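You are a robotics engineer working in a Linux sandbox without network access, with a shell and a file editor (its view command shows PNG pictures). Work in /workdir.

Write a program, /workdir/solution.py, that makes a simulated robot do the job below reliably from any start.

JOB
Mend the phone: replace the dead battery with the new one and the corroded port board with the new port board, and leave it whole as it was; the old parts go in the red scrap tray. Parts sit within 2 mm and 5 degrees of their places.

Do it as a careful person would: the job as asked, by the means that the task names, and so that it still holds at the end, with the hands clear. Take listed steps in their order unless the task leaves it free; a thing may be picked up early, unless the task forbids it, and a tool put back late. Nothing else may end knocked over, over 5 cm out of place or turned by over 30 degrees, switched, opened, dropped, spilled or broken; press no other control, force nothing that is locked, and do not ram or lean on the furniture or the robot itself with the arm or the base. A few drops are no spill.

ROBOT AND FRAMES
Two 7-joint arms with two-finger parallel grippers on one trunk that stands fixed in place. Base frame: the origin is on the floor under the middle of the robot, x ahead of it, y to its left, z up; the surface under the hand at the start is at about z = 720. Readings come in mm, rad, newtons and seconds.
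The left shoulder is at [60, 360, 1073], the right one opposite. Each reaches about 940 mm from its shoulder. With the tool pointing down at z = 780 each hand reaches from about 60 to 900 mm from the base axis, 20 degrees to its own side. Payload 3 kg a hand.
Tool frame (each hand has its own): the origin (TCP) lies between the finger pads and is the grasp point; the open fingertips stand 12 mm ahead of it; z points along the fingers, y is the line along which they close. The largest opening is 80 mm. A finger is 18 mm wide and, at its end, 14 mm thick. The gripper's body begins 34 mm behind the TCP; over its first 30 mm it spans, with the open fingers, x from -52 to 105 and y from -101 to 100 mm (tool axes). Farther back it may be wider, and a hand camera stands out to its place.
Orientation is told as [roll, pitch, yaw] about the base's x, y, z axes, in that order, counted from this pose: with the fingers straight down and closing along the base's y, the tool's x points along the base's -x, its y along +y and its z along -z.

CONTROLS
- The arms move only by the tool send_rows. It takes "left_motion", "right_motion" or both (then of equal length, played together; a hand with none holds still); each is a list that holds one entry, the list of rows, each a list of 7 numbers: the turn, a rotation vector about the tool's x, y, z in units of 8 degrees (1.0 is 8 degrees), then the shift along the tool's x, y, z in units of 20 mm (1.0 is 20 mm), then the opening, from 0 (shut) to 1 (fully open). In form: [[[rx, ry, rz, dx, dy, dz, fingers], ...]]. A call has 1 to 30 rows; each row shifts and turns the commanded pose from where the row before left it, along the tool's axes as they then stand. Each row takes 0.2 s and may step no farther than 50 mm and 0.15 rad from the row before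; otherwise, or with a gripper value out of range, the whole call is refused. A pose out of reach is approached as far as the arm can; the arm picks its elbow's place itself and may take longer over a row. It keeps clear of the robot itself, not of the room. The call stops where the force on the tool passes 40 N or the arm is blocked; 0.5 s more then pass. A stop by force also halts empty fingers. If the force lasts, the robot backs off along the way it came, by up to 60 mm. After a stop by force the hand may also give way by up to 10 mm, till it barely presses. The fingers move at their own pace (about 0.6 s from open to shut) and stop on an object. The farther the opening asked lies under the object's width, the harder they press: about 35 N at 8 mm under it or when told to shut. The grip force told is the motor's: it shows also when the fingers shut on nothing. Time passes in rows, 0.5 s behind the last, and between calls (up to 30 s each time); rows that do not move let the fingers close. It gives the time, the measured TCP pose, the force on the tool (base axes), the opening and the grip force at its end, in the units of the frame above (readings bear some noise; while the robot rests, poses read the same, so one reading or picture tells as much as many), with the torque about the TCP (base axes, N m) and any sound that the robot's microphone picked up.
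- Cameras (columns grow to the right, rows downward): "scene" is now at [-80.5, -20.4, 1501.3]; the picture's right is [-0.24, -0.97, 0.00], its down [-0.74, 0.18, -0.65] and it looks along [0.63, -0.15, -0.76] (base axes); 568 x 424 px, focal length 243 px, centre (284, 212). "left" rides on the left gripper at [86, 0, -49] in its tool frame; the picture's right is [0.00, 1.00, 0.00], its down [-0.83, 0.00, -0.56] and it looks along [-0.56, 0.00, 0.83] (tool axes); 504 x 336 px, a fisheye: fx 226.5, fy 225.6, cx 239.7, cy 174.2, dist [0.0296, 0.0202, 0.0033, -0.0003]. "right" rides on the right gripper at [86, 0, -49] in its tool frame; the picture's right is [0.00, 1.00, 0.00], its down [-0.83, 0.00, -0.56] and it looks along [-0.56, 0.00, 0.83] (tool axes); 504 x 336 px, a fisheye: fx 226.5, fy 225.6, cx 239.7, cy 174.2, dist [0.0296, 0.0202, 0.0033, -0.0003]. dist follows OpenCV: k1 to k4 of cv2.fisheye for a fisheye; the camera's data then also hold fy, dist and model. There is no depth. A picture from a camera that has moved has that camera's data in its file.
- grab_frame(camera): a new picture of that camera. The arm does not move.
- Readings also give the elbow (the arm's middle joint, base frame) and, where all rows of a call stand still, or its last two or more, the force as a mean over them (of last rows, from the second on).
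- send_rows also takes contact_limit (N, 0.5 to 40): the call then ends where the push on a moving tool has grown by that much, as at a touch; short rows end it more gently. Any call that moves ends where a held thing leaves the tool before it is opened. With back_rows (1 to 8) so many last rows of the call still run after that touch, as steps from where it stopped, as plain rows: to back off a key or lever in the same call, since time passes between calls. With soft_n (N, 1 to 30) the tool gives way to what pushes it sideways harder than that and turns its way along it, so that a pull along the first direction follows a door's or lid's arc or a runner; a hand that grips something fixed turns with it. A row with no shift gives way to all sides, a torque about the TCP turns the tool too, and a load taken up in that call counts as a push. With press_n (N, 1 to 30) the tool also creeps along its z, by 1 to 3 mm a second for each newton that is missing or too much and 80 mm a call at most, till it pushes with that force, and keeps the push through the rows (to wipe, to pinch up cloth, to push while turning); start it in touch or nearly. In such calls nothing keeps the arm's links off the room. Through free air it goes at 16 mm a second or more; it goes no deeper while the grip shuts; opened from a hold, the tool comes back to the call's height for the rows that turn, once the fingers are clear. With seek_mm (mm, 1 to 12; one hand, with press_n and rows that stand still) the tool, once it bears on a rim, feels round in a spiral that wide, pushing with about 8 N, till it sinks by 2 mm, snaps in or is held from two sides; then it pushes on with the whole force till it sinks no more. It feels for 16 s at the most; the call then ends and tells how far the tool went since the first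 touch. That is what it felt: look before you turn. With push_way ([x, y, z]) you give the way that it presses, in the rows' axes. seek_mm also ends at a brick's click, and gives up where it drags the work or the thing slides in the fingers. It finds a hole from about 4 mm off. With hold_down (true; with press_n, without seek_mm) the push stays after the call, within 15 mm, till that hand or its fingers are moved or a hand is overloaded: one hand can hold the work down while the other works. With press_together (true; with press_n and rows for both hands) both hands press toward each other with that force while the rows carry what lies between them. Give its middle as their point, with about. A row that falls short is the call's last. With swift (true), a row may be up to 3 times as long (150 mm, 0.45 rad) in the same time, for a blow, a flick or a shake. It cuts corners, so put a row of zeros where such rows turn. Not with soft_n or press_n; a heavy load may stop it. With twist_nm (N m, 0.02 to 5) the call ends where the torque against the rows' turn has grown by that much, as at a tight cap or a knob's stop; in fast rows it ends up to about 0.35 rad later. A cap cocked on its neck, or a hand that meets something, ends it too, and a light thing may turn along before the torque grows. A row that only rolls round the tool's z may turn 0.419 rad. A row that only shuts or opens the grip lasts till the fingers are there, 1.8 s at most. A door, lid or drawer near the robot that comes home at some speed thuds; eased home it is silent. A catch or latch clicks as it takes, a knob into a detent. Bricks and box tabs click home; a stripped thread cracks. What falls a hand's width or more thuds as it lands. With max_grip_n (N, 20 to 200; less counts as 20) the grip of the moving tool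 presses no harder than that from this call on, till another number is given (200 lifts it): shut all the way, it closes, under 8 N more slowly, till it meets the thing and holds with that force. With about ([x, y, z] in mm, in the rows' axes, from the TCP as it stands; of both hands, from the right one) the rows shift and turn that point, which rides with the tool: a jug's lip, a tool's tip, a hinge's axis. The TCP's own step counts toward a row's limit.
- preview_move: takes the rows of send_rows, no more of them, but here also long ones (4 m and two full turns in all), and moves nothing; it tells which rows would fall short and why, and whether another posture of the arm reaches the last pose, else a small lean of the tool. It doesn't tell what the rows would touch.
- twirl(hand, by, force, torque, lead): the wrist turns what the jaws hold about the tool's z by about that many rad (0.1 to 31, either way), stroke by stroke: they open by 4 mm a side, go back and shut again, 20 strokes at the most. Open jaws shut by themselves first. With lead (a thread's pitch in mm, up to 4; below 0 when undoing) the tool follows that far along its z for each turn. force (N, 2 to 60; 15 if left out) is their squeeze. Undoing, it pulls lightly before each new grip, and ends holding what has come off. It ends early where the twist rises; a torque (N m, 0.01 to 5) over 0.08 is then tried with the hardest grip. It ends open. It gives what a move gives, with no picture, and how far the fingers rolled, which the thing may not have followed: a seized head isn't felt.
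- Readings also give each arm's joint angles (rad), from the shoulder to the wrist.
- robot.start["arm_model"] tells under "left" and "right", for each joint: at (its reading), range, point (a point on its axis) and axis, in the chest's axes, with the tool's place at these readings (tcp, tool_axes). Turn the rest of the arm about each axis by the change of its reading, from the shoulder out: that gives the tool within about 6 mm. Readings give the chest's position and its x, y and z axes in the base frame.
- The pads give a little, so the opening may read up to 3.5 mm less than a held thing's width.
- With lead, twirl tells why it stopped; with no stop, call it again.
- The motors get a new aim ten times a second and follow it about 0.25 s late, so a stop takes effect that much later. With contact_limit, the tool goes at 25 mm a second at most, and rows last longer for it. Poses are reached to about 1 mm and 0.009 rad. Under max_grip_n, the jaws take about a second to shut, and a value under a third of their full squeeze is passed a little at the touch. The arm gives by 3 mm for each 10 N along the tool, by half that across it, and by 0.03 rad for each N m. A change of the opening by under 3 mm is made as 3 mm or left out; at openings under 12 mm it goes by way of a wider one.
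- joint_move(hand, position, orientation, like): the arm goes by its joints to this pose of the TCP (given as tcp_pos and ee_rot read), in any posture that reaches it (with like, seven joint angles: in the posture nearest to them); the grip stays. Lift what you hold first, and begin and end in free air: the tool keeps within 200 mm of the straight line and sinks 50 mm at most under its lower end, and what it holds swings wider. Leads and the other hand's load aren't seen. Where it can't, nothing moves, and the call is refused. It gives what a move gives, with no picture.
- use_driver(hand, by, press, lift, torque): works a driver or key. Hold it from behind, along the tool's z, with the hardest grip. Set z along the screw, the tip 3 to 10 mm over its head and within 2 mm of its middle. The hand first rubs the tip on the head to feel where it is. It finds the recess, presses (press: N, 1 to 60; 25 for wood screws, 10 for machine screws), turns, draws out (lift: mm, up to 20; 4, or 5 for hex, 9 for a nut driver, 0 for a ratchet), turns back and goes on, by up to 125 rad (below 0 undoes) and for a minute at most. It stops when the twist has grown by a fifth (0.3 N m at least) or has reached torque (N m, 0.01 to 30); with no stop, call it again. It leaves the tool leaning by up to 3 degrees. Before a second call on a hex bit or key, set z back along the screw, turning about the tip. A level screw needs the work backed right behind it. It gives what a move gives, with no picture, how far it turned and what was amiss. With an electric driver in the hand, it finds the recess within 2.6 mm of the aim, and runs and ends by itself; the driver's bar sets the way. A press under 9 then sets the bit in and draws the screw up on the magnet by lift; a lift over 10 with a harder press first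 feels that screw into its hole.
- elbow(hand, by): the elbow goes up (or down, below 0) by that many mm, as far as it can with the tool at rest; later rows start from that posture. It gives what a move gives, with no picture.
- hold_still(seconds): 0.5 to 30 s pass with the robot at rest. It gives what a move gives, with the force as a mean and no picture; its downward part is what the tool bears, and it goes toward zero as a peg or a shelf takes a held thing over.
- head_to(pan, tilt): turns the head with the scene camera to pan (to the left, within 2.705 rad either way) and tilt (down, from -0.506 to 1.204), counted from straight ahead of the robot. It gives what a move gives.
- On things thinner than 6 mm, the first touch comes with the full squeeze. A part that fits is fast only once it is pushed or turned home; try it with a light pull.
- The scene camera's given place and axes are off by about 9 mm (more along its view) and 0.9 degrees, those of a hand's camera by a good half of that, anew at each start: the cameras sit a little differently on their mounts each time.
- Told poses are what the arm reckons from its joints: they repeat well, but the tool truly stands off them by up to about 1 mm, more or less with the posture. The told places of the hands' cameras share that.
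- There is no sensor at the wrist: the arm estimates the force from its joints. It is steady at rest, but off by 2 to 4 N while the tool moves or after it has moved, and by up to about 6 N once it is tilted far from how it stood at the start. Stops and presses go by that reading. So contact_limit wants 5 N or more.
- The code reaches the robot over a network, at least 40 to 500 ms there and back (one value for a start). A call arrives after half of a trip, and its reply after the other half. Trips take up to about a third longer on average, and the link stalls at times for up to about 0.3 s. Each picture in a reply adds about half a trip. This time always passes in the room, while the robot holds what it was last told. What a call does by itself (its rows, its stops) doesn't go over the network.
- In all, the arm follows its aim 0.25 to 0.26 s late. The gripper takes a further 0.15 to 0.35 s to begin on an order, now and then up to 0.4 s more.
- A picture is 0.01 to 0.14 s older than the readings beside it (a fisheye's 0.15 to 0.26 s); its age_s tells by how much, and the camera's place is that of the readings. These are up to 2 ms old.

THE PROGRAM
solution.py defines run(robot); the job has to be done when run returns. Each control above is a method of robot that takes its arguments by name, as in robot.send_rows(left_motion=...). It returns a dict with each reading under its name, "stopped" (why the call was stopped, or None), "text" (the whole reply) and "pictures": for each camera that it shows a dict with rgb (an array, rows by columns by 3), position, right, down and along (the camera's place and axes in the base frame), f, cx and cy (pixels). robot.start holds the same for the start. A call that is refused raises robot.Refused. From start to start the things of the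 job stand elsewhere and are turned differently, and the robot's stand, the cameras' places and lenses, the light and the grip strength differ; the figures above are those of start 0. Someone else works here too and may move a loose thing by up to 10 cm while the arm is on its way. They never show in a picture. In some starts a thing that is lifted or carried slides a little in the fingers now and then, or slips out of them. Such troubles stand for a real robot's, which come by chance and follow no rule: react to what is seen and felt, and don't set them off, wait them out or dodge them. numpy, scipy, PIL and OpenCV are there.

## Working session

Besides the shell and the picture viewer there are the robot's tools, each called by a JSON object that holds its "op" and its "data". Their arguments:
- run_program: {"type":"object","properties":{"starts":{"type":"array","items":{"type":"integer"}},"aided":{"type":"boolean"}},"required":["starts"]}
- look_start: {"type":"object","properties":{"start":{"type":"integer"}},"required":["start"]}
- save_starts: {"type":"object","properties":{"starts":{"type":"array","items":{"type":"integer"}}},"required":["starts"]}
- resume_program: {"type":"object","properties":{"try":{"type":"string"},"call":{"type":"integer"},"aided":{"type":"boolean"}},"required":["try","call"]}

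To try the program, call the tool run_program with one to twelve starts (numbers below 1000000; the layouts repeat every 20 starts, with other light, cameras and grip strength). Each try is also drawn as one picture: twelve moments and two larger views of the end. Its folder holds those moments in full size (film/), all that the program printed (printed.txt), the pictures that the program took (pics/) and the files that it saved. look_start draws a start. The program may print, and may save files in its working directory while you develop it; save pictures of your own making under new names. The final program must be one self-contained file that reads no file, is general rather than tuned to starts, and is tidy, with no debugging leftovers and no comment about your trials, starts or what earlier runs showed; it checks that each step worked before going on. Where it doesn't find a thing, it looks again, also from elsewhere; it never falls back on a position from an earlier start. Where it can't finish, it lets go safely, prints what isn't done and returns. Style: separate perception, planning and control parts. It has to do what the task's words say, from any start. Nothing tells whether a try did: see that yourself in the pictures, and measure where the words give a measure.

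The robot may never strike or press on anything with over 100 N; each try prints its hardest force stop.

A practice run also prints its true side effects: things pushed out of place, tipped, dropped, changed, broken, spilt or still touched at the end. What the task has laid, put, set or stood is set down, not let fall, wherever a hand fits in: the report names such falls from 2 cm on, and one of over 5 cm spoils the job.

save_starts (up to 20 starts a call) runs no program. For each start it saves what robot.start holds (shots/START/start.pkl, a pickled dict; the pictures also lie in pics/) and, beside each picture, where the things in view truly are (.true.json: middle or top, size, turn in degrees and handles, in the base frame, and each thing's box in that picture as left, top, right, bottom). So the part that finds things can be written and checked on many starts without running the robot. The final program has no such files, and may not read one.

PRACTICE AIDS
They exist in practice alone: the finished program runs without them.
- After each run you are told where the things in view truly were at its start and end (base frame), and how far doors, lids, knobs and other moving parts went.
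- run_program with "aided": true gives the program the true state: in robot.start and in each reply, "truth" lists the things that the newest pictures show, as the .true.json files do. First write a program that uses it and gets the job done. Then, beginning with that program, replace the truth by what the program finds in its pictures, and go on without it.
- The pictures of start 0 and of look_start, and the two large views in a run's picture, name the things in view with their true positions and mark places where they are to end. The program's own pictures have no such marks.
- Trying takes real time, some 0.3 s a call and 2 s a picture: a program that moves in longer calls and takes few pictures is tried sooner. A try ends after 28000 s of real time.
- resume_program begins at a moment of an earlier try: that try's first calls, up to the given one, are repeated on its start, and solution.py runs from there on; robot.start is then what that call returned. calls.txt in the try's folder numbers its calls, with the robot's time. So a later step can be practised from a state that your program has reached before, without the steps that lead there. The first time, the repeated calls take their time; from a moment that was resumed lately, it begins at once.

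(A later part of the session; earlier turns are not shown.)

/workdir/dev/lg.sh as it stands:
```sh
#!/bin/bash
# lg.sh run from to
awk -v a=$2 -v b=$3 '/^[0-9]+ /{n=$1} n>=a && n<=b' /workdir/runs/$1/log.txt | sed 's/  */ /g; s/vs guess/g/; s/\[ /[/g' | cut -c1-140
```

{"op": "run_program", "data": {"starts": [1,2,3,4,5,6,8,9,10,11,14,18], "aided": true}}

```text
start 1: the program ran to its end; ended at 711 s after 388 calls; force stops 0; side effects: none; picture: runs/013_start1/film.png
truly, at the start (base frame, mm): new port board middle [382.0, -177.0, 732.0], turned 153.0 degrees; new battery middle [355.0, -257.0, 732.0], turned 168.0 degrees; back cover middle [560.0, -118.0, 759.0], turned -180.0 degrees; red scrap tray top [755.0, -243.0, 724.0], turned -180.0 degrees; leaflet middle [489.0, -457.0, 853.0], turned -180.0 degrees; new parts mat middle [366.0, -224.0, 725.0], turned 162.0 degrees; clamped phone middle [560.0, -127.0, 740.0], turned -180.0 degrees; red scrap tray middle [755.0, -243.0, 734.0], turned -180.0 degrees
truly, at the end (base frame, mm): new port board middle [560.0, -69.0, 757.0], turned 180.0 degrees; new battery middle [560.0, -111.0, 758.0], turned -180.0 degrees; back cover middle [560.0, -118.0, 759.0], turned 180.0 degrees; dead battery middle [755.0, -274.0, 726.0], turned 0.0 degrees; corroded port board middle [755.0, -210.0, 726.0], turned 0.0 degrees; red scrap tray top [755.0, -243.0, 724.0], turned -180.0 degrees; leaflet middle [489.0, -457.0, 853.0], turned -180.0 degrees; new parts mat middle [366.0, -224.0, 725.0], turned 162.0 degrees
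Done: take off the back cover.
Done: take out the coil plate.
Done: take out the loudspeaker.
Trying again with the dead battery: it would not go down in its place.
Trying again with the dead battery: it would not go down in its place.
Done: put the dead battery in the scrap tray.
Done: put the corroded port board in the scrap tray.
Done: fit the new port board.
Done: fit the new battery.
Done: refit the loudspeaker.
Done: refit the coil plate.
Trying again with the back cover: the fingers came down on something.
Trying again with the back cover: the fingers came down on something.
Done: refit the back cover.

start 2: the program ran to its end; ended at 645 s after 247 calls; force stops 0; side effects: none; picture: runs/013_start2/film.png
truly, at the start (base frame, mm): new port board middle [379.0, -7.0, 732.0], turned 168.0 degrees; new battery middle [374.0, -92.0, 732.0], turned -177.0 degrees; back cover middle [560.0, -18.0, 759.0], turned -180.0 degrees; red scrap tray top [755.0, -143.0, 724.0], turned -180.0 degrees; leaflet middle [534.0, -376.0, 853.0], turned -168.0 degrees; clamped phone middle [560.0, -27.0, 740.0], turned -180.0 degrees; red scrap tray middle [755.0, -143.0, 734.0], turned -180.0 degrees; new parts mat middle [376.0, -57.0, 725.0], turned 177.0 degrees
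truly, at the end (base frame, mm): new port board middle [379.0, -7.0, 732.0], turned 168.0 degrees; new battery middle [374.0, -92.0, 732.0], turned -177.0 degrees; loudspeaker middle [440.0, 54.0, 723.0], turned 180.0 degrees; coil plate middle [560.0, -149.0, 723.0], turned -179.0 degrees; back cover middle [683.0, 18.0, 724.0], turned 180.0 degrees; dead battery middle [754.0, -135.0, 726.0], turned 90.0 degrees; corroded port board middle [559.0, 102.0, 722.0], turned -180.0 degrees; red scrap tray top [755.0, -143.0, 724.0], turned -180.0 degrees; leaflet middle [534.0, -376.0, 853.0], turned -168.0 degrees
Done: take off the back cover.
Done: take out the coil plate.
Done: take out the loudspeaker.
Done: put the dead battery in the scrap tray.
Stopped: the corroded port board did not get to its place.
Not done: put the corroded port board in the scrap tray; fit the new port board; fit the new battery; refit the loudspeaker; refit the coil plate; refit the back cover.

start 3: the program ran to its end; ended at 595 s after 280 calls; force stops 0; side effects: none; picture: runs/013_start3/film.png
truly, at the start (base frame, mm): new port board middle [391.0, -73.0, 732.0], turned 180.0 degrees; new battery middle [405.0, -157.0, 732.0], turned -165.0 degrees; back cover middle [560.0, -18.0, 759.0], turned -180.0 degrees; red scrap tray top [755.0, -143.0, 724.0], turned -180.0 degrees; leaflet middle [619.0, -359.0, 853.0], turned 177.0 degrees; new parts mat middle [399.0, -123.0, 725.0], turned -171.0 degrees; clamped phone middle [560.0, -27.0, 740.0], turned -180.0 degrees; camera bezel middle [960.0, 68.0, 731.0], turned -168.0 degrees
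truly, at the end (base frame, mm): new port board middle [560.0, 31.0, 757.0], turned 180.0 degrees; new battery middle [560.0, -12.0, 758.0], turned -180.0 degrees; loudspeaker middle [560.0, 31.0, 759.0], turned -180.0 degrees; coil plate middle [560.0, -12.0, 759.0], turned -180.0 degrees; back cover middle [680.0, 18.0, 724.0], turned 180.0 degrees; dead battery middle [754.0, -150.0, 726.0], turned 90.0 degrees; corroded port board middle [755.0, -111.0, 726.0], turned -179.0 degrees; red scrap tray top [755.0, -143.0, 724.0], turned -180.0 degrees; leaflet middle [619.0, -359.0, 853.0], turned 177.0 degrees
Trying again with the back cover: the right hand was stopped in row 3 (right hand): the held thing left the tool; the commanded pose is now the measured one.
Done: take off the back cover.
Done: take out the coil plate.
Done: take out the loudspeaker.
Done: put the dead battery in the scrap tray.
Done: put the corroded port board in the scrap tray.
Trying again with the new port board: the right hand was stopped in row 14 (right hand): the held thing left the tool; the commanded pose is now the measured one.
Done: fit the new port board.
Done: fit the new battery.
Done: refit the loudspeaker.
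Done: refit the coil plate.
Stopped: no hand can get at the back cover.
Not done: refit the back cover.

start 4: the program ran to its end; ended at 546 s after 276 calls; force stops 0; side effects: none; picture: runs/013_start4/film.png
truly, at the start (base frame, mm): new port board middle [408.0, -184.0, 732.0], turned 171.0 degrees; new battery middle [409.0, -269.0, 732.0], turned -174.0 degrees; back cover middle [560.0, -68.0, 759.0], turned -180.0 degrees; red scrap tray top [755.0, -193.0, 724.0], turned -180.0 degrees; leaflet middle [663.0, -445.0, 853.0], turned -179.0 degrees; new parts mat middle [408.0, -234.0, 725.0], turned -180.0 degrees; clamped phone middle [560.0, -77.0, 740.0], turned -180.0 degrees; red scrap tray middle [755.0, -193.0, 734.0], turned -180.0 degrees
truly, at the end (base frame, mm): new port board middle [560.0, -19.0, 757.0], turned 179.0 degrees; new battery middle [560.0, -62.0, 758.0], turned 180.0 degrees; back cover middle [560.0, -68.0, 759.0], turned -180.0 degrees; dead battery middle [755.0, -225.0, 726.0], turned 0.0 degrees; corroded port board middle [716.0, -200.0, 726.0], turned 90.0 degrees; red scrap tray top [755.0, -193.0, 724.0], turned -180.0 degrees; new parts mat middle [408.0, -234.0, 725.0], turned -180.0 degrees; leaflet middle [663.0, -445.0, 853.0], turned -179.0 degrees
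Trying again with the back cover: the right hand was stopped in row 10 (right hand): the held thing left the tool; the commanded pose is now the measured one.
Done: take off the back cover.
Done: take out the coil plate.
Done: take out the loudspeaker.
Done: put the dead battery in the scrap tray.
Done: put the corroded port board in the scrap tray.
Done: fit the new port board.
Done: fit the new battery.
Done: refit the loudspeaker.
Done: refit the coil plate.
Done: refit the back cover.

start 5: the program ran to its end; ended at 520 s after 237 calls; force stops 0; side effects: none; picture: runs/013_start5/film.png
truly, at the start (base frame, mm): new port board middle [507.0, -133.0, 732.0], turned 142.0 degrees; new battery middle [465.0, -207.0, 732.0], turned 157.0 degrees; back cover middle [660.0, -18.0, 759.0], turned -180.0 degrees; red scrap tray top [855.0, -143.0, 724.0], turned -180.0 degrees; new parts mat middle [482.0, -177.0, 725.0], turned 151.0 degrees; leaflet middle [764.0, -398.0, 853.0], turned 180.0 degrees; clamped phone middle [660.0, -27.0, 740.0], turned -180.0 degrees; red scrap tray middle [855.0, -143.0, 734.0], turned -180.0 degrees
truly, at the end (base frame, mm): new port board middle [507.0, -133.0, 732.0], turned 142.0 degrees; new battery middle [465.0, -207.0, 732.0], turned 157.0 degrees; loudspeaker middle [660.0, 102.0, 723.0], turned 179.0 degrees; coil plate middle [660.0, -149.0, 723.0], turned -180.0 degrees; back cover middle [543.0, 7.0, 724.0], turned -180.0 degrees; dead battery middle [838.0, -152.0, 726.0], turned 90.0 degrees; corroded port board middle [743.0, -19.0, 722.0], turned -90.0 degrees; red scrap tray top [855.0, -143.0, 724.0], turned -180.0 degrees; new parts mat middle [482.0, -177.0, 725.0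], turned 151.0 degrees
Done: take off the back cover.
Done: take out the coil plate.
Done: take out the loudspeaker.
Done: put the dead battery in the scrap tray.
Trying again with the corroded port board: there is no room to put it down.
Trying again with the corroded port board: there is no room to put it down.
Trying again with the corroded port board: there is no room to put it down.
Trying again with the corroded port board: there is no room to put it down.
Trying again with the corroded port board: there is no room to put it down.
Stopped: the corroded port board did not get to its place.
Not done: put the corroded port board in the scrap tray; fit the new port board; fit the new battery; refit the loudspeaker; refit the coil plate; refit the back cover.

start 6: the program ran to its end; ended at 632 s after 309 calls; force stops 0; side effects: none; picture: runs/013_start6/film.png
truly, at the start (base frame, mm): new port board middle [368.0, 31.0, 732.0], turned 164.0 degrees; new battery middle [358.0, -54.0, 732.0], turned 179.0 degrees; back cover middle [560.0, -18.0, 759.0], turned -180.0 degrees; red scrap tray top [755.0, -143.0, 724.0], turned -180.0 degrees; leaflet middle [635.0, -395.0, 853.0], turned -171.0 degrees; clamped phone middle [560.0, -27.0, 740.0], turned -180.0 degrees; red scrap tray middle [755.0, -143.0, 734.0], turned -180.0 degrees
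truly, at the end (base frame, mm): new port board middle [561.0, 31.0, 757.0], turned -180.0 degrees; new battery middle [561.0, -11.0, 758.0], turned -180.0 degrees; back cover middle [560.0, -18.0, 759.0], turned 180.0 degrees; dead battery middle [755.0, -111.0, 726.0], turned -180.0 degrees; corroded port board middle [755.0, -175.0, 726.0], turned -180.0 degrees; red scrap tray top [755.0, -143.0, 724.0], turned -180.0 degrees; leaflet middle [635.0, -395.0, 853.0], turned -171.0 degrees
Done: take off the back cover.
Done: take out the coil plate.
Done: take out the loudspeaker.
Trying again with the dead battery: the right hand was stopped in row 8 (right hand): the held thing left the tool; the commanded pose is now the measured one.
Done: put the dead battery in the scrap tray.
Done: put the corroded port board in the scrap tray.
Done: fit the new port board.
Done: fit the new battery.
Done: refit the loudspeaker.
Done: refit the coil plate.
Done: refit the back cover.

start 8: the program ran to its end; ended at 592 s after 322 calls; force stops 0; side effects: none; picture: runs/013_start8/film.png
truly, at the start (base frame, mm): new port board middle [429.0, -85.0, 732.0], turned 180.0 degrees; new battery middle [442.0, -169.0, 732.0], turned -165.0 degrees; back cover middle [610.0, -18.0, 759.0], turned -180.0 degrees; red scrap tray top [805.0, -143.0, 724.0], turned -180.0 degrees; leaflet middle [542.0, -364.0, 853.0], turned -173.0 degrees; new parts mat middle [436.0, -134.0, 725.0], turned -171.0 degrees; red scrap tray middle [805.0, -143.0, 734.0], turned -180.0 degrees; clamped phone middle [610.0, -27.0, 740.0], turned -180.0 degrees
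truly, at the end (base frame, mm): new port board middle [611.0, 31.0, 757.0], turned 180.0 degrees; new battery middle [610.0, -12.0, 758.0], turned -180.0 degrees; back cover middle [610.0, -18.0, 759.0], turned 180.0 degrees; dead battery middle [805.0, -153.0, 726.0], turned -1.0 degrees; red scrap tray top [805.0, -143.0, 724.0], turned -180.0 degrees; leaflet middle [542.0, -364.0, 853.0], turned -173.0 degrees
Done: take off the back cover.
Done: take out the coil plate.
Done: take out the loudspeaker.
Done: put the dead battery in the scrap tray.
Done: put the corroded port board in the scrap tray.
Done: fit the new port board.
Done: fit the new battery.
Trying again with the loudspeaker: the fingers came down on something.
Done: refit the loudspeaker.
Done: refit the coil plate.
Done: refit the back cover.

start 9: the program ran to its end; ended at 568 s after 281 calls; force stops 0; side effects: none; picture: runs/013_start9/film.png
truly, at the start (base frame, mm): new port board middle [347.0, -51.0, 732.0], turned 168.0 degrees; new battery middle [342.0, -136.0, 732.0], turned -177.0 degrees; back cover middle [560.0, -18.0, 759.0], turned -180.0 degrees; red scrap tray top [755.0, -143.0, 724.0], turned -180.0 degrees; leaflet middle [531.0, -390.0, 853.0], turned -170.0 degrees; clamped phone middle [560.0, -27.0, 740.0], turned -180.0 degrees; new parts mat middle [344.0, -101.0, 725.0], turned 177.0 degrees; red scrap tray middle [755.0, -143.0, 734.0], turned -180.0 degrees
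truly, at the end (base frame, mm): new port board middle [561.0, 31.0, 757.0], turned 180.0 degrees; new battery middle [560.0, -11.0, 758.0], turned -180.0 degrees; back cover middle [560.0, -18.0, 759.0], turned 180.0 degrees; dead battery middle [755.0, -150.0, 726.0], turned 90.0 degrees; corroded port board middle [754.0, -110.0, 726.0], turned -180.0 degrees; red scrap tray top [755.0, -143.0, 724.0], turned -180.0 degrees; leaflet middle [531.0, -390.0, 853.0], turned -170.0 degrees
Done: take off the back cover.
Done: take out the coil plate.
Done: take out the loudspeaker.
Done: put the dead battery in the scrap tray.
Done: put the corroded port board in the scrap tray.
Done: fit the new port board.
Done: fit the new battery.
Done: refit the loudspeaker.
Done: refit the coil plate.
Done: refit the back cover.

start 10: the program ran to its end; ended at 492 s after 259 calls; force stops 0; side effects: none; picture: runs/013_start10/film.png
truly, at the start (base frame, mm): new port board middle [459.0, -149.0, 732.0], turned -175.0 degrees; new battery middle [479.0, -232.0, 732.0], turned -160.0 degrees; back cover middle [660.0, -118.0, 759.0], turned -180.0 degrees; red scrap tray top [855.0, -243.0, 724.0], turned -180.0 degrees; new parts mat middle [471.0, -198.0, 725.0], turned -166.0 degrees; clamped phone middle [660.0, -127.0, 740.0], turned -180.0 degrees; leaflet middle [723.0, -439.0, 853.0], turned 180.0 degrees
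truly, at the end (base frame, mm): new port board middle [659.0, -69.0, 757.0], turned -180.0 degrees; new battery middle [659.0, -112.0, 758.0], turned -180.0 degrees; loudspeaker middle [660.0, -69.0, 759.0], turned -180.0 degrees; coil plate middle [660.0, -112.0, 759.0], turned 180.0 degrees; back cover middle [854.0, -93.0, 724.0], turned 178.0 degrees; dead battery middle [829.0, -242.0, 726.0], turned -90.0 degrees; corroded port board middle [859.0, -202.0, 726.0], turned 179.0 degrees; red scrap tray top [850.0, -243.0, 724.0], turned 180.0 degrees; new parts mat middle [471.0, -198.0, 725.0], turned -166.0 degrees
Done: take off the back cover.
Done: take out the coil plate.
Done: take out the loudspeaker.
Done: put the dead battery in the scrap tray.
Done: put the corroded port board in the scrap tray.
Done: fit the new port board.
Done: fit the new battery.
Done: refit the loudspeaker.
Done: refit the coil plate.
Trying again with the back cover: the fingers came down on something.
Stopped: no hand can get at the back cover.
Not done: refit the back cover.

start 11: the program ran to its end; ended at 510 s after 281 calls; force stops 0; side effects: none; picture: runs/013_start11/film.png
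truly, at the start (base frame, mm): new port board middle [379.0, -51.0, 732.0], turned 160.0 degrees; new battery middle [363.0, -135.0, 732.0], turned 175.0 degrees; back cover middle [560.0, -68.0, 759.0], turned -180.0 degrees; red scrap tray top [755.0, -193.0, 724.0], turned -180.0 degrees; leaflet middle [511.0, -397.0, 853.0], turned -179.0 degrees; clamped phone middle [560.0, -77.0, 740.0], turned -180.0 degrees; red scrap tray middle [755.0, -193.0, 734.0], turned -180.0 degrees; new parts mat middle [369.0, -100.0, 725.0], turned 169.0 degrees
truly, at the end (base frame, mm): new port board middle [561.0, -19.0, 757.0], turned 180.0 degrees; new battery middle [560.0, -62.0, 758.0], turned 180.0 degrees; back cover middle [560.0, -68.0, 759.0], turned 180.0 degrees; dead battery middle [755.0, -224.0, 726.0], turned 0.0 degrees; corroded port board middle [754.0, -161.0, 726.0], turned 0.0 degrees; red scrap tray top [755.0, -193.0, 724.0], turned 180.0 degrees; leaflet middle [511.0, -397.0, 853.0], turned -179.0 degrees
Done: take off the back cover.
Done: take out the coil plate.
Done: take out the loudspeaker.
Done: put the dead battery in the scrap tray.
Done: put the corroded port board in the scrap tray.
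Done: fit the new port board.
Done: fit the new battery.
Done: refit the loudspeaker.
Done: refit the coil plate.
Done: refit the back cover.

start 14: the program ran to its end; ended at 69 s after 23 calls; force stops 0; side effects: none; picture: runs/013_start14/film.png
truly, at the start (base frame, mm): new port board middle [431.0, 24.0, 732.0], turned 175.0 degrees; new battery middle [436.0, -61.0, 732.0], turned -170.0 degrees; back cover middle [610.0, -18.0, 759.0], turned -180.0 degrees; red scrap tray top [805.0, -143.0, 724.0], turned -180.0 degrees; leaflet middle [572.0, -348.0, 853.0], turned 175.0 degrees; clamped phone middle [610.0, -27.0, 740.0], turned -180.0 degrees; new parts mat middle [434.0, -26.0, 725.0], turned -176.0 degrees; red scrap tray middle [805.0, -143.0, 734.0], turned -180.0 degrees
truly, at the end (base frame, mm): new port board middle [431.0, 24.0, 732.0], turned 175.0 degrees; new battery middle [436.0, -61.0, 732.0], turned -170.0 degrees; back cover middle [610.0, -18.0, 759.0], turned -180.0 degrees; red scrap tray top [805.0, -143.0, 724.0], turned -180.0 degrees; leaflet middle [572.0, -348.0, 853.0], turned 175.0 degrees
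Stopped: the base of the phone's clamp was not felt.
Not done: take off the back cover; take out the coil plate; take out the loudspeaker; put the dead battery in the scrap tray; put the corroded port board in the scrap tray; fit the new port board; fit the new battery; refit the loudspeaker; refit the coil plate; refit the back cover.

start 18: the program ran to its end; ended at 627 s after 322 calls; force stops 0; side effects: none; picture: runs/013_start18/film.png
truly, at the start (base frame, mm): new port board middle [351.0, -89.0, 732.0], turned 165.0 degrees; new battery middle [342.0, -174.0, 732.0], turned 180.0 degrees; back cover middle [560.0, -18.0, 759.0], turned -180.0 degrees; red scrap tray top [755.0, -143.0, 724.0], turned -180.0 degrees; leaflet middle [638.0, -393.0, 853.0], turned -172.0 degrees; clamped phone middle [560.0, -27.0, 740.0], turned -180.0 degrees; red scrap tray middle [755.0, -143.0, 734.0], turned -180.0 degrees; new parts mat middle [346.0, -139.0, 725.0], turned 174.0 degrees
truly, at the end (base frame, mm): back cover middle [560.0, -18.0, 759.0], turned -179.0 degrees; dead battery middle [755.0, -151.0, 726.0], turned 90.0 degrees; corroded port board middle [756.0, -109.0, 726.0], turned 180.0 degrees; red scrap tray top [755.0, -143.0, 724.0], turned 180.0 degrees; leaflet middle [638.0, -393.0, 853.0], turned -172.0 degrees
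Trying again with the back cover: the right hand was stopped in row 10 (right hand): the held thing left the tool; the commanded pose is now the measured one.
Done: take off the back cover.
Done: take out the coil plate.
Done: take out the loudspeaker.
Done: put the dead battery in the scrap tray.
Done: put the corroded port board in the scrap tray.
Done: fit the new port board.
Done: fit the new battery.
Done: refit the loudspeaker.
Done: refit the coil plate.
Trying again with the back cover: there is no room to put it down.
Done: refit the back cover.
```

```bash
cd /workdir; grep -H -E "MOUNT|HEIGHT" runs/013*/log.txt | sed 's/  */ /g; s/runs.013_start//; s/.log.txt//' | paste - - | cut -c1-150; dev/lg.sh 013_start14 19 22; for p in "back cover" "coil plate" loudspeaker "dead battery" "corroded port" "new port" "new battery"; do echo "== $p"; grep -H "HOLD $p" runs/013*/log.txt | grep MOVED | sed 's/  */ /g; s/runs.013_start//; s/.log.txt.*MOVED//' | tr '\n' ';' | cut -c1-900; echo; done
```

```text
1: MOUNT 5 0.96 [ 559.5 -117.3 720. 0. 0. -179.9] 0.8s	1: HEIGHT right 0.6 [ 2.2 -0.1 1.9 -0.3 -0. 0.1]
10: MOUNT 5 0.94 [ 660.1 -117.7 720. 0. 0. 179.8] 0.7s	10: HEIGHT right 0.9 [ 6.7 -0.3 -5.6 -0.1 -0.5 0.2]
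11: MOUNT 5 0.96 [ 560.4 -68.6 720. 0. 0. -179.9] 1.1s	11: HEIGHT right 1.0 [ 1. -1. 1.3 -0.2 0. 0. ]
14: MOUNT 5 0.97 [610.2 -17.6 720. 0. 0. 180. ] 1.3s	18: MOUNT 5 0.95 [560.6 -17.9 720. 0. 0. 179.8] 1.3s
18: HEIGHT right 0.8 [ 3.5 -0.3 4.3 0.2 0.1 -0.1]	18: MOUNT 5 0.97 [ 559.6 -17.7 720. 0. 0. -179.9] 0.9s
18: HEIGHT left 0.8 [ 2.9 2. -2.2 -0.1 -0.1 -0.3]	2: MOUNT 5 0.98 [ 560.8 -18.8 720. 0. 0. -179.9] 0.7s
2: HEIGHT right 1.1 [-0.4 -0.5 0.4 -0.1 -0. -0.2]	3: MOUNT 5 0.93 [ 559.3 -18.4 720. 0. 0. -179.9] 0.8s
3: HEIGHT right 0.6 [ 3.4 0.9 0.5 -0.8 -0.2 0.2]	4: MOUNT 5 0.97 [560. -67.5 720. 0. 0. 179.9] 0.8s
4: HEIGHT right 1.2 [-2. 3.6 1.6 0.2 -0.1 0.3]	5: MOUNT 5 0.96 [659.9 -17.9 720. 0. 0. 179.7] 1.3s
5: HEIGHT right 0.6 [-1.3 0.3 -5.1 -0.4 0.6 0.9]	6: MOUNT 5 0.94 [ 560.1 -17.9 720. 0. 0. -179.9] 0.8s
6: HEIGHT right 0.8 [ 2.2 0.9 11. -0.2 -0.3 0.3]	8: MOUNT 5 0.96 [ 609.8 -18.4 720. 0. 0. -179.9] 0.7s
8: HEIGHT right 0.7 [ 0.8 1.9 -0.1 -0.1 0.1 0. ]	9: MOUNT 5 0.90 [ 559.1 -16.9 720. 0. 0. -179.7] 0.8s
9: HEIGHT right 1.2 [ 3.6 -1.2 9.4 -0.3 0.4 0. ]	
19 pic right
 MOUNT 5 0.97 [610.2 -17.6 720. 0. 0. 180. ] 1.3s
 holder phone 1.00 [0.1 0. -0. ] 0.1s
 holder scrap tray 0.91 [0.2 2.1 1.2] 0.0s
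 holder mat of new parts 0.99 [6.8 -0.8 0.4] 0.1s
20 t57 r n26 [610.1 12.8 827.2] [-0.2 0. 90.2] o79.9 g0 F[-0.9 -1. -2.1] 
21 t60 r n25 [610. 12.8 796.8] [-0.1 0. 90.3] o79.9 g0 F[-0.2 -1.4 -0.1] CL touch
## Stopped: the base of the phone's clamp was not felt.
## Not done: take off the back cover; take out the coil plate; take out the loudspeaker; put the dead battery in the scrap tray; put the cor
22 t67 r n30 [391.5 -356.8 1112.5] [-0.2 0.1 0.7] o79.9 g0 F[0.6 -0.6 0.4] 
== back cover

== coil plate

== loudspeaker

== dead battery
1 [ 0.3 -2.5 -1.1 -0.1 0.2 -0. ] 0.85;1 [ 0.4 -2. -1.1 0.2 -0.2 -0. ] 0.95;

== corroded port
18 [ 0.5 2.3 1.9 1.9 -2.4 -0. ] 0.70;5 [ 0.3 -1.6 -1.2 -29. 4.7 -2.8] 0.71;5 [ 1.2 4.4 3.2 -23.5 3.4 0.1] 0.70;5 [ 0.4 -1.8 -1.3 -26.6 3.3 -2. ] 0.67;5 [ 0.4 -1.5 -1.2 -27.4 3.4 -1.9] 0.78;

== new port

== new battery
```

```bash
cd /workdir && for r in 1 8 10; do grep -B4 -A9 "came down" runs/013_start$r/log.txt | grep -v "pic\|holder" | sed 's/  */ /g' | cut -c1-130; echo; done; grep -B28 -m1 "would not go" runs/013_start1/log.txt | grep -v "pic\|holder\|truth"| sed 's/  */ /g' | cut -c1-130; echo; grep -B14 -A22 -m1 "no room" runs/013_start18/log.txt | grep -v "pic\|holder"| sed 's/  */ /g' | cut -c1-130
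```

```text
 SPOT 320 back cover 1.00 [ 679.6 -81.7 720. 0. 0. -179.9] vs guess [ 0.1 -0. 0. -0. ] 0.1s
 PLAN back cover Seat [0. 0. 1.8 0. 0. 0. ] False
321 t603 r n4 [679.4 -82.5 792.6] [ 0.2 0.1 90. ] o69.6 g0 F[ 0. 2.5 -1.5] 
322 t606 r n18 [679.4 -82.3 758.8] [ 0.1 0.1 90. ] o69.6 g0 F[-1.8 0.8 2.1] CL touch
## Trying again with the back cover: the fingers came down on something.
323 t608 r n7 [707.5 -65.4 792.9] [ 0.1 0.1 90. ] o69.6 g0 F[-0.7 1.7 2. ] 
325 t610 r n7 [651.5 -65.2 792.5] [ 0.1 0.1 90. ] o69.6 g0 F[0.3 0. 2.4] 
 SPOT 326 back cover 1.00 [ 679.8 -81.8 720. 0. 0. -179.9] vs guess [-0.2 0.1 0. -0. ] 0.1s
 PLAN back cover Seat [0. 0. 1.8 0. 0. 0. ] False
327 t612 r n4 [679.7 -82. 792.6] [ 0.2 0.1 90. ] o69.6 g0 F[-2.1 -0.4 1.2] 
328 t616 r n18 [680.1 -82.1 743. ] [ 0.1 0.1 90. ] o69.6 g0 F[0. 2.9 3.2] CL touch
## Trying again with the back cover: the fingers came down on something.
329 t618 r n7 [707.9 -65.4 792.6] [ 0.1 0.1 90. ] o69.6 g0 F[-0.4 -0.6 2.6] 
331 t620 r n7 [651.8 -65.1 792.4] [ 0.1 0.1 90. ] o69.6 g0 F[-1.5 0.4 1.4] 
 SPOT 332 back cover 1.00 [ 679.8 -81.8 720. 0. 0. -179.9] vs guess [ 0. -0. 0. -0.] 0.1s
 PLAN back cover Seat [0. 0. 1.8 0. 0. 0. ] False
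333 t622 r n4 [679.7 -81.9 792.4] [ 0.2 0.1 90. ] o69.6 g0 F[-1.4 -0.6 2.1] 
334 t626 r n18 [680.4 -82.3 741.5] [ 0.1 0.1 90. ] o69.6 g0 F[-1.2 0.7 0.7] CL 

 SPOT 190 loudspeaker 1.00 [ 490.1 52.7 720. 0. 0. -180. ] vs guess [-0. 0.1 0. 0. ] 0.1s
 PLAN loudspeaker Seat [0. 0. 1.8 0. 0. 0. ] False
191 t374 r n5 [490.2 52.1 782.8] [-0.2 0.1 90.2] o63.0 g0 F[-2.3 1.8 -0.7] 
192 t377 r n14 [489.7 52.4 750.3] [-0.2 0.2 90.2] o63.0 g0 F[-0.6 -0.5 0.6] CL touch
## Trying again with the loudspeaker: the fingers came down on something.
193 t380 r n8 [517.7 114.2 782.6] [-0.2 0.2 90.2] o63.0 g0 F[-2.7 -0.8 1.1] 
195 t382 r n7 [462.2 114.4 782.6] [-0.2 0.2 90.2] o63.0 g0 F[-0.5 -0.2 0. ] 
 SPOT 196 loudspeaker 1.00 [ 490.2 52.5 720. 0. 0. -180. ] vs guess [-0.1 0.2 0. -0. ] 0.1s
 PLAN loudspeaker Seat [0. 0. 1.8 0. 0. 0. ] False
197 t384 r n5 [490.2 52.4 782.5] [-0.2 0.1 90.2] o63.0 g0 F[-2.6 -0.1 0.1] 
198 t387 r n14 [489.9 52.6 742. ] [-0.2 0.2 90.2] o63.0 g0 F[-1.1 0. 1.6] CL 
199 t388 r n1 [489.8 52.6 742.1] [-0.2 0.2 90.2] o63.0 g0 F[-1.1 -0.1 1.6] 

247 t471 r n18 [782.6 -82.9 741.5] [-0.1 0.1 89.8] o70.0 g0 F[ 0.8 -1.6 0.5] CL 
 truth back cover [854. -93. 724. 178. 0.]
248 t472 r n1 [782.6 -83. 741.5] [-0.1 0. 89.8] o70.0 g0 F[ 0.8 -1.7 0.5] 
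249 t474 r n12 [783.4 -83. 741. ] [-0.2 0. 89.7] o70.0 g0 F[ 0.3 -2.6 0.2] CL touch
## Trying again with the back cover: the fingers came down on something.
250 t476 r n7 [778. -78. 792.] [-0.1 0. 89.7] o70.0 g0 F[-0.3 -1.9 0.5] 
252 t478 r n7 [721.8 -77.7 792.3] [-0.1 0. 89.7] o70.0 g0 F[ 1.1 -1.2 -1. ] 
 SPOT 253 back cover 0.95 [854.8 -93.1 720. 0. 0. 177.8] vs guess [-71.8 10.3 0. -1.9] 0.6s
254 t481 r n7 [ 783.9 -110.9 792.4] [-0.1 0.1 88. ] o70.0 g0 F[-0.6 -0.2 1. ] 
256 t483 r n7 [ 728. -108.3 792.7] [-0.1 0.1 88. ] o70.0 g0 F[-0.3 -1.6 -0.2] 

 PLAN dead battery Scrap [0. 0. 0.9 0. 0. 0. ] True
97 t196 r n5 [ 559.1 -111.4 813.2] [ 0.1 -0.1 90.1] o47.5 g0 F[-1.8 1.2 1. ] 
98 t199 r n13 [ 559. -111.3 776. ] [ 0.1 -0.1 90.1] o47.5 g0 F[-1.8 0.3 2. ] CL 
99 t200 r n1 [ 559.1 -111.5 776.1] [ 0.1 -0.1 90.1] o47.5 g0 F[-1.8 0.4 2. ] 
100 t203 r n17 [ 559.3 -111.3 768.9] [ 0.1 0. 90.1] o47.5 g0 F[-2.5 0.2 2.7] CL touch
101 t206 r n4 [ 559.4 -111.3 769. ] [ 0. 0. 90.1] o43.0 g18 F[-2.3 0.4 2.9] 
102 t207 r n4 [ 559.1 -111.2 777.5] [ 0.1 0. 90.1] o43.0 g18 F[-0.7 -0.9 -1.3] 
103 t212 r n20 [ 754.5 -250.2 777.7] [0.1 0. 0.1] o43.0 g18 F[-0.1 2.3 2.3] 
 HOLD dead battery kept [ 0.5 -1.3 -0.4 0.3 0.2 -0. ] 0.85
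105 t217 r n20 [ 754.6 -274.2 777.7] [ 0.2 0. -90. ] o43.0 g18 F[-2. 2.7 0.5] 
 HOLD dead battery kept [ 0.4 -1. -0.2 0.3 0.3 -0. ] 0.84
107 t219 r n4 [ 755. -248.7 777.8] [ 0.2 0. -89.9] o43.0 g18 F[-1.5 0.6 1.4] 
 HOLD dead battery kept [ 0.4 -1.1 -0.3 0.3 0.3 -0. ] 0.85
109 t221 r n3 [ 754.7 -255.9 777.5] [ 0.2 0. -90. ] o43.0 g18 F[-1. 2.1 0.9] 
 HOLD dead battery kept [ 0.4 -1.1 -0.3 0.3 0.3 -0. ] 0.84
## Trying again with the dead battery: it would not go down in its place.

 HEIGHT left 0.8 [ 2.9 2. -2.2 -0.1 -0.1 -0.3]
271 t534 l n14 [766.8 103.1 792.6] [-0.1 -0.1 85.9] o79.9 g0 F[ 1.5 0.1 -1.4] 
273 t536 l n7 [711.1 107.8 792.6] [-0.1 -0.1 85.9] o79.9 g0 F[ 1.4 -1.9 -2.6] 
 SPOT 274 back cover 1.00 [736.9 88.7 720. 0. 0. 175.9] vs guess [ 0.8 -0.4 0. 0.2] 0.1s
 PLAN back cover Seat [0. 0. 1.8 0. 0. 0. ] False
275 t538 l n4 [736.8 88.6 792.3] [ 0. -0.1 85.9] o69.8 g0 F[ 0.1 0.2 -0.7] 
276 t542 l n17 [737. 88.1 742.1] [ 0. -0.1 85.9] o69.8 g0 F[ 0.2 -0.4 -1.2] CL 
277 t543 l n1 [737. 88.2 741.3] [ 0. -0.1 85.9] o69.8 g0 F[ 0.1 -0.5 -0.9] 
278 t546 l n12 [736.7 88.6 734.5] [-0.1 -0.1 85.9] o69.8 g0 F[ 0.5 0.1 -0.6] CL 
279 t549 l n4 [736.7 88.6 734.6] [-0.1 -0.1 85.9] o59.8 g19 F[ 0.6 0.1 -0.7] 
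280 t550 l n4 [736.8 89. 743.9] [-0.1 -0.1 85.9] o59.8 g19 F[ 0.8 0.5 -1.9] 
 truth back cover [737. 89. 734. 176. 0.]
## Trying again with the back cover: there is no room to put it down.
281 t553 l n9 [679.4 18.4 770.9] [ 0.2 -0.1 89.8] o59.8 g19 F[ 0.4 -0.3 -1.1] 
 truth back cover [680. 18. 761. 180. 0.]
 HOLD back cover kept [-0.2 0.4 1.2 0.2 -0.3 -0. ] 0.99
283 t556 l n10 [679.6 17.7 741.8] [ 0.2 -0.1 89.8] o59.8 g19 F[-0.2 0.1 -0.9] CL 
 truth back cover [680. 18. 732. 180. 0.]
284 t557 l n1 [679.5 17.8 741.6] [ 0.2 -0.1 89.8] o59.8 g18 F[-0.2 0.1 -0.7] 
285 t562 l n21 [679.9 17.9 734.3] [-0.1 -0.1 89.8] o59.8 g19 F[ 0.7 -0.9 -1. ] CL touch
 truth back cover [680. 18. 725. 180. 0.]
286 t563 l n3 [680. 18. 735.3] [-0.1 -0.1 90.3] o67.7 g0 F[ 1.2 -1.5 -1.6] 
 truth back cover [ 683. 18. 724. -180. 0.]
287 t566 l n8 [707.7 35.1 792.8] [-0.1 0. 89.8] o67.7 g0 F[ 1.2 -1. -1.6] 
289 t568 l n7 [652.1 35.4 792.7] [-0.1 0. 89.8] o67.7 g0 F[ 1.1 0.1 -1.1] 
 SPOT 290 back cover 1.00 [ 682.8 18.2 720. 0. 0. -179.6] vs guess [-2.9 -0.2 0. 0.7] 0.1s
 PLAN back cover Seat [0. 0. 1.8 0. 0. 0. ] False
291 t570 l n4 [682.7 18.5 792.1] [-0.1 0. 90.3] o70.6 g0 F[ 2.4 -0.1 -1.2] 
292 t574 l n17 [682.8 17.8 742. ] [-0.2 0. 90.3] o70.6 g0 F[ 0.3 0.5 -1.1] CL 
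293 t575 l n1 [682.8 18. 741.9] [-0.2 0. 90.3] o70.6 g0 F[ 0.2 0.5 -1. ] 
```

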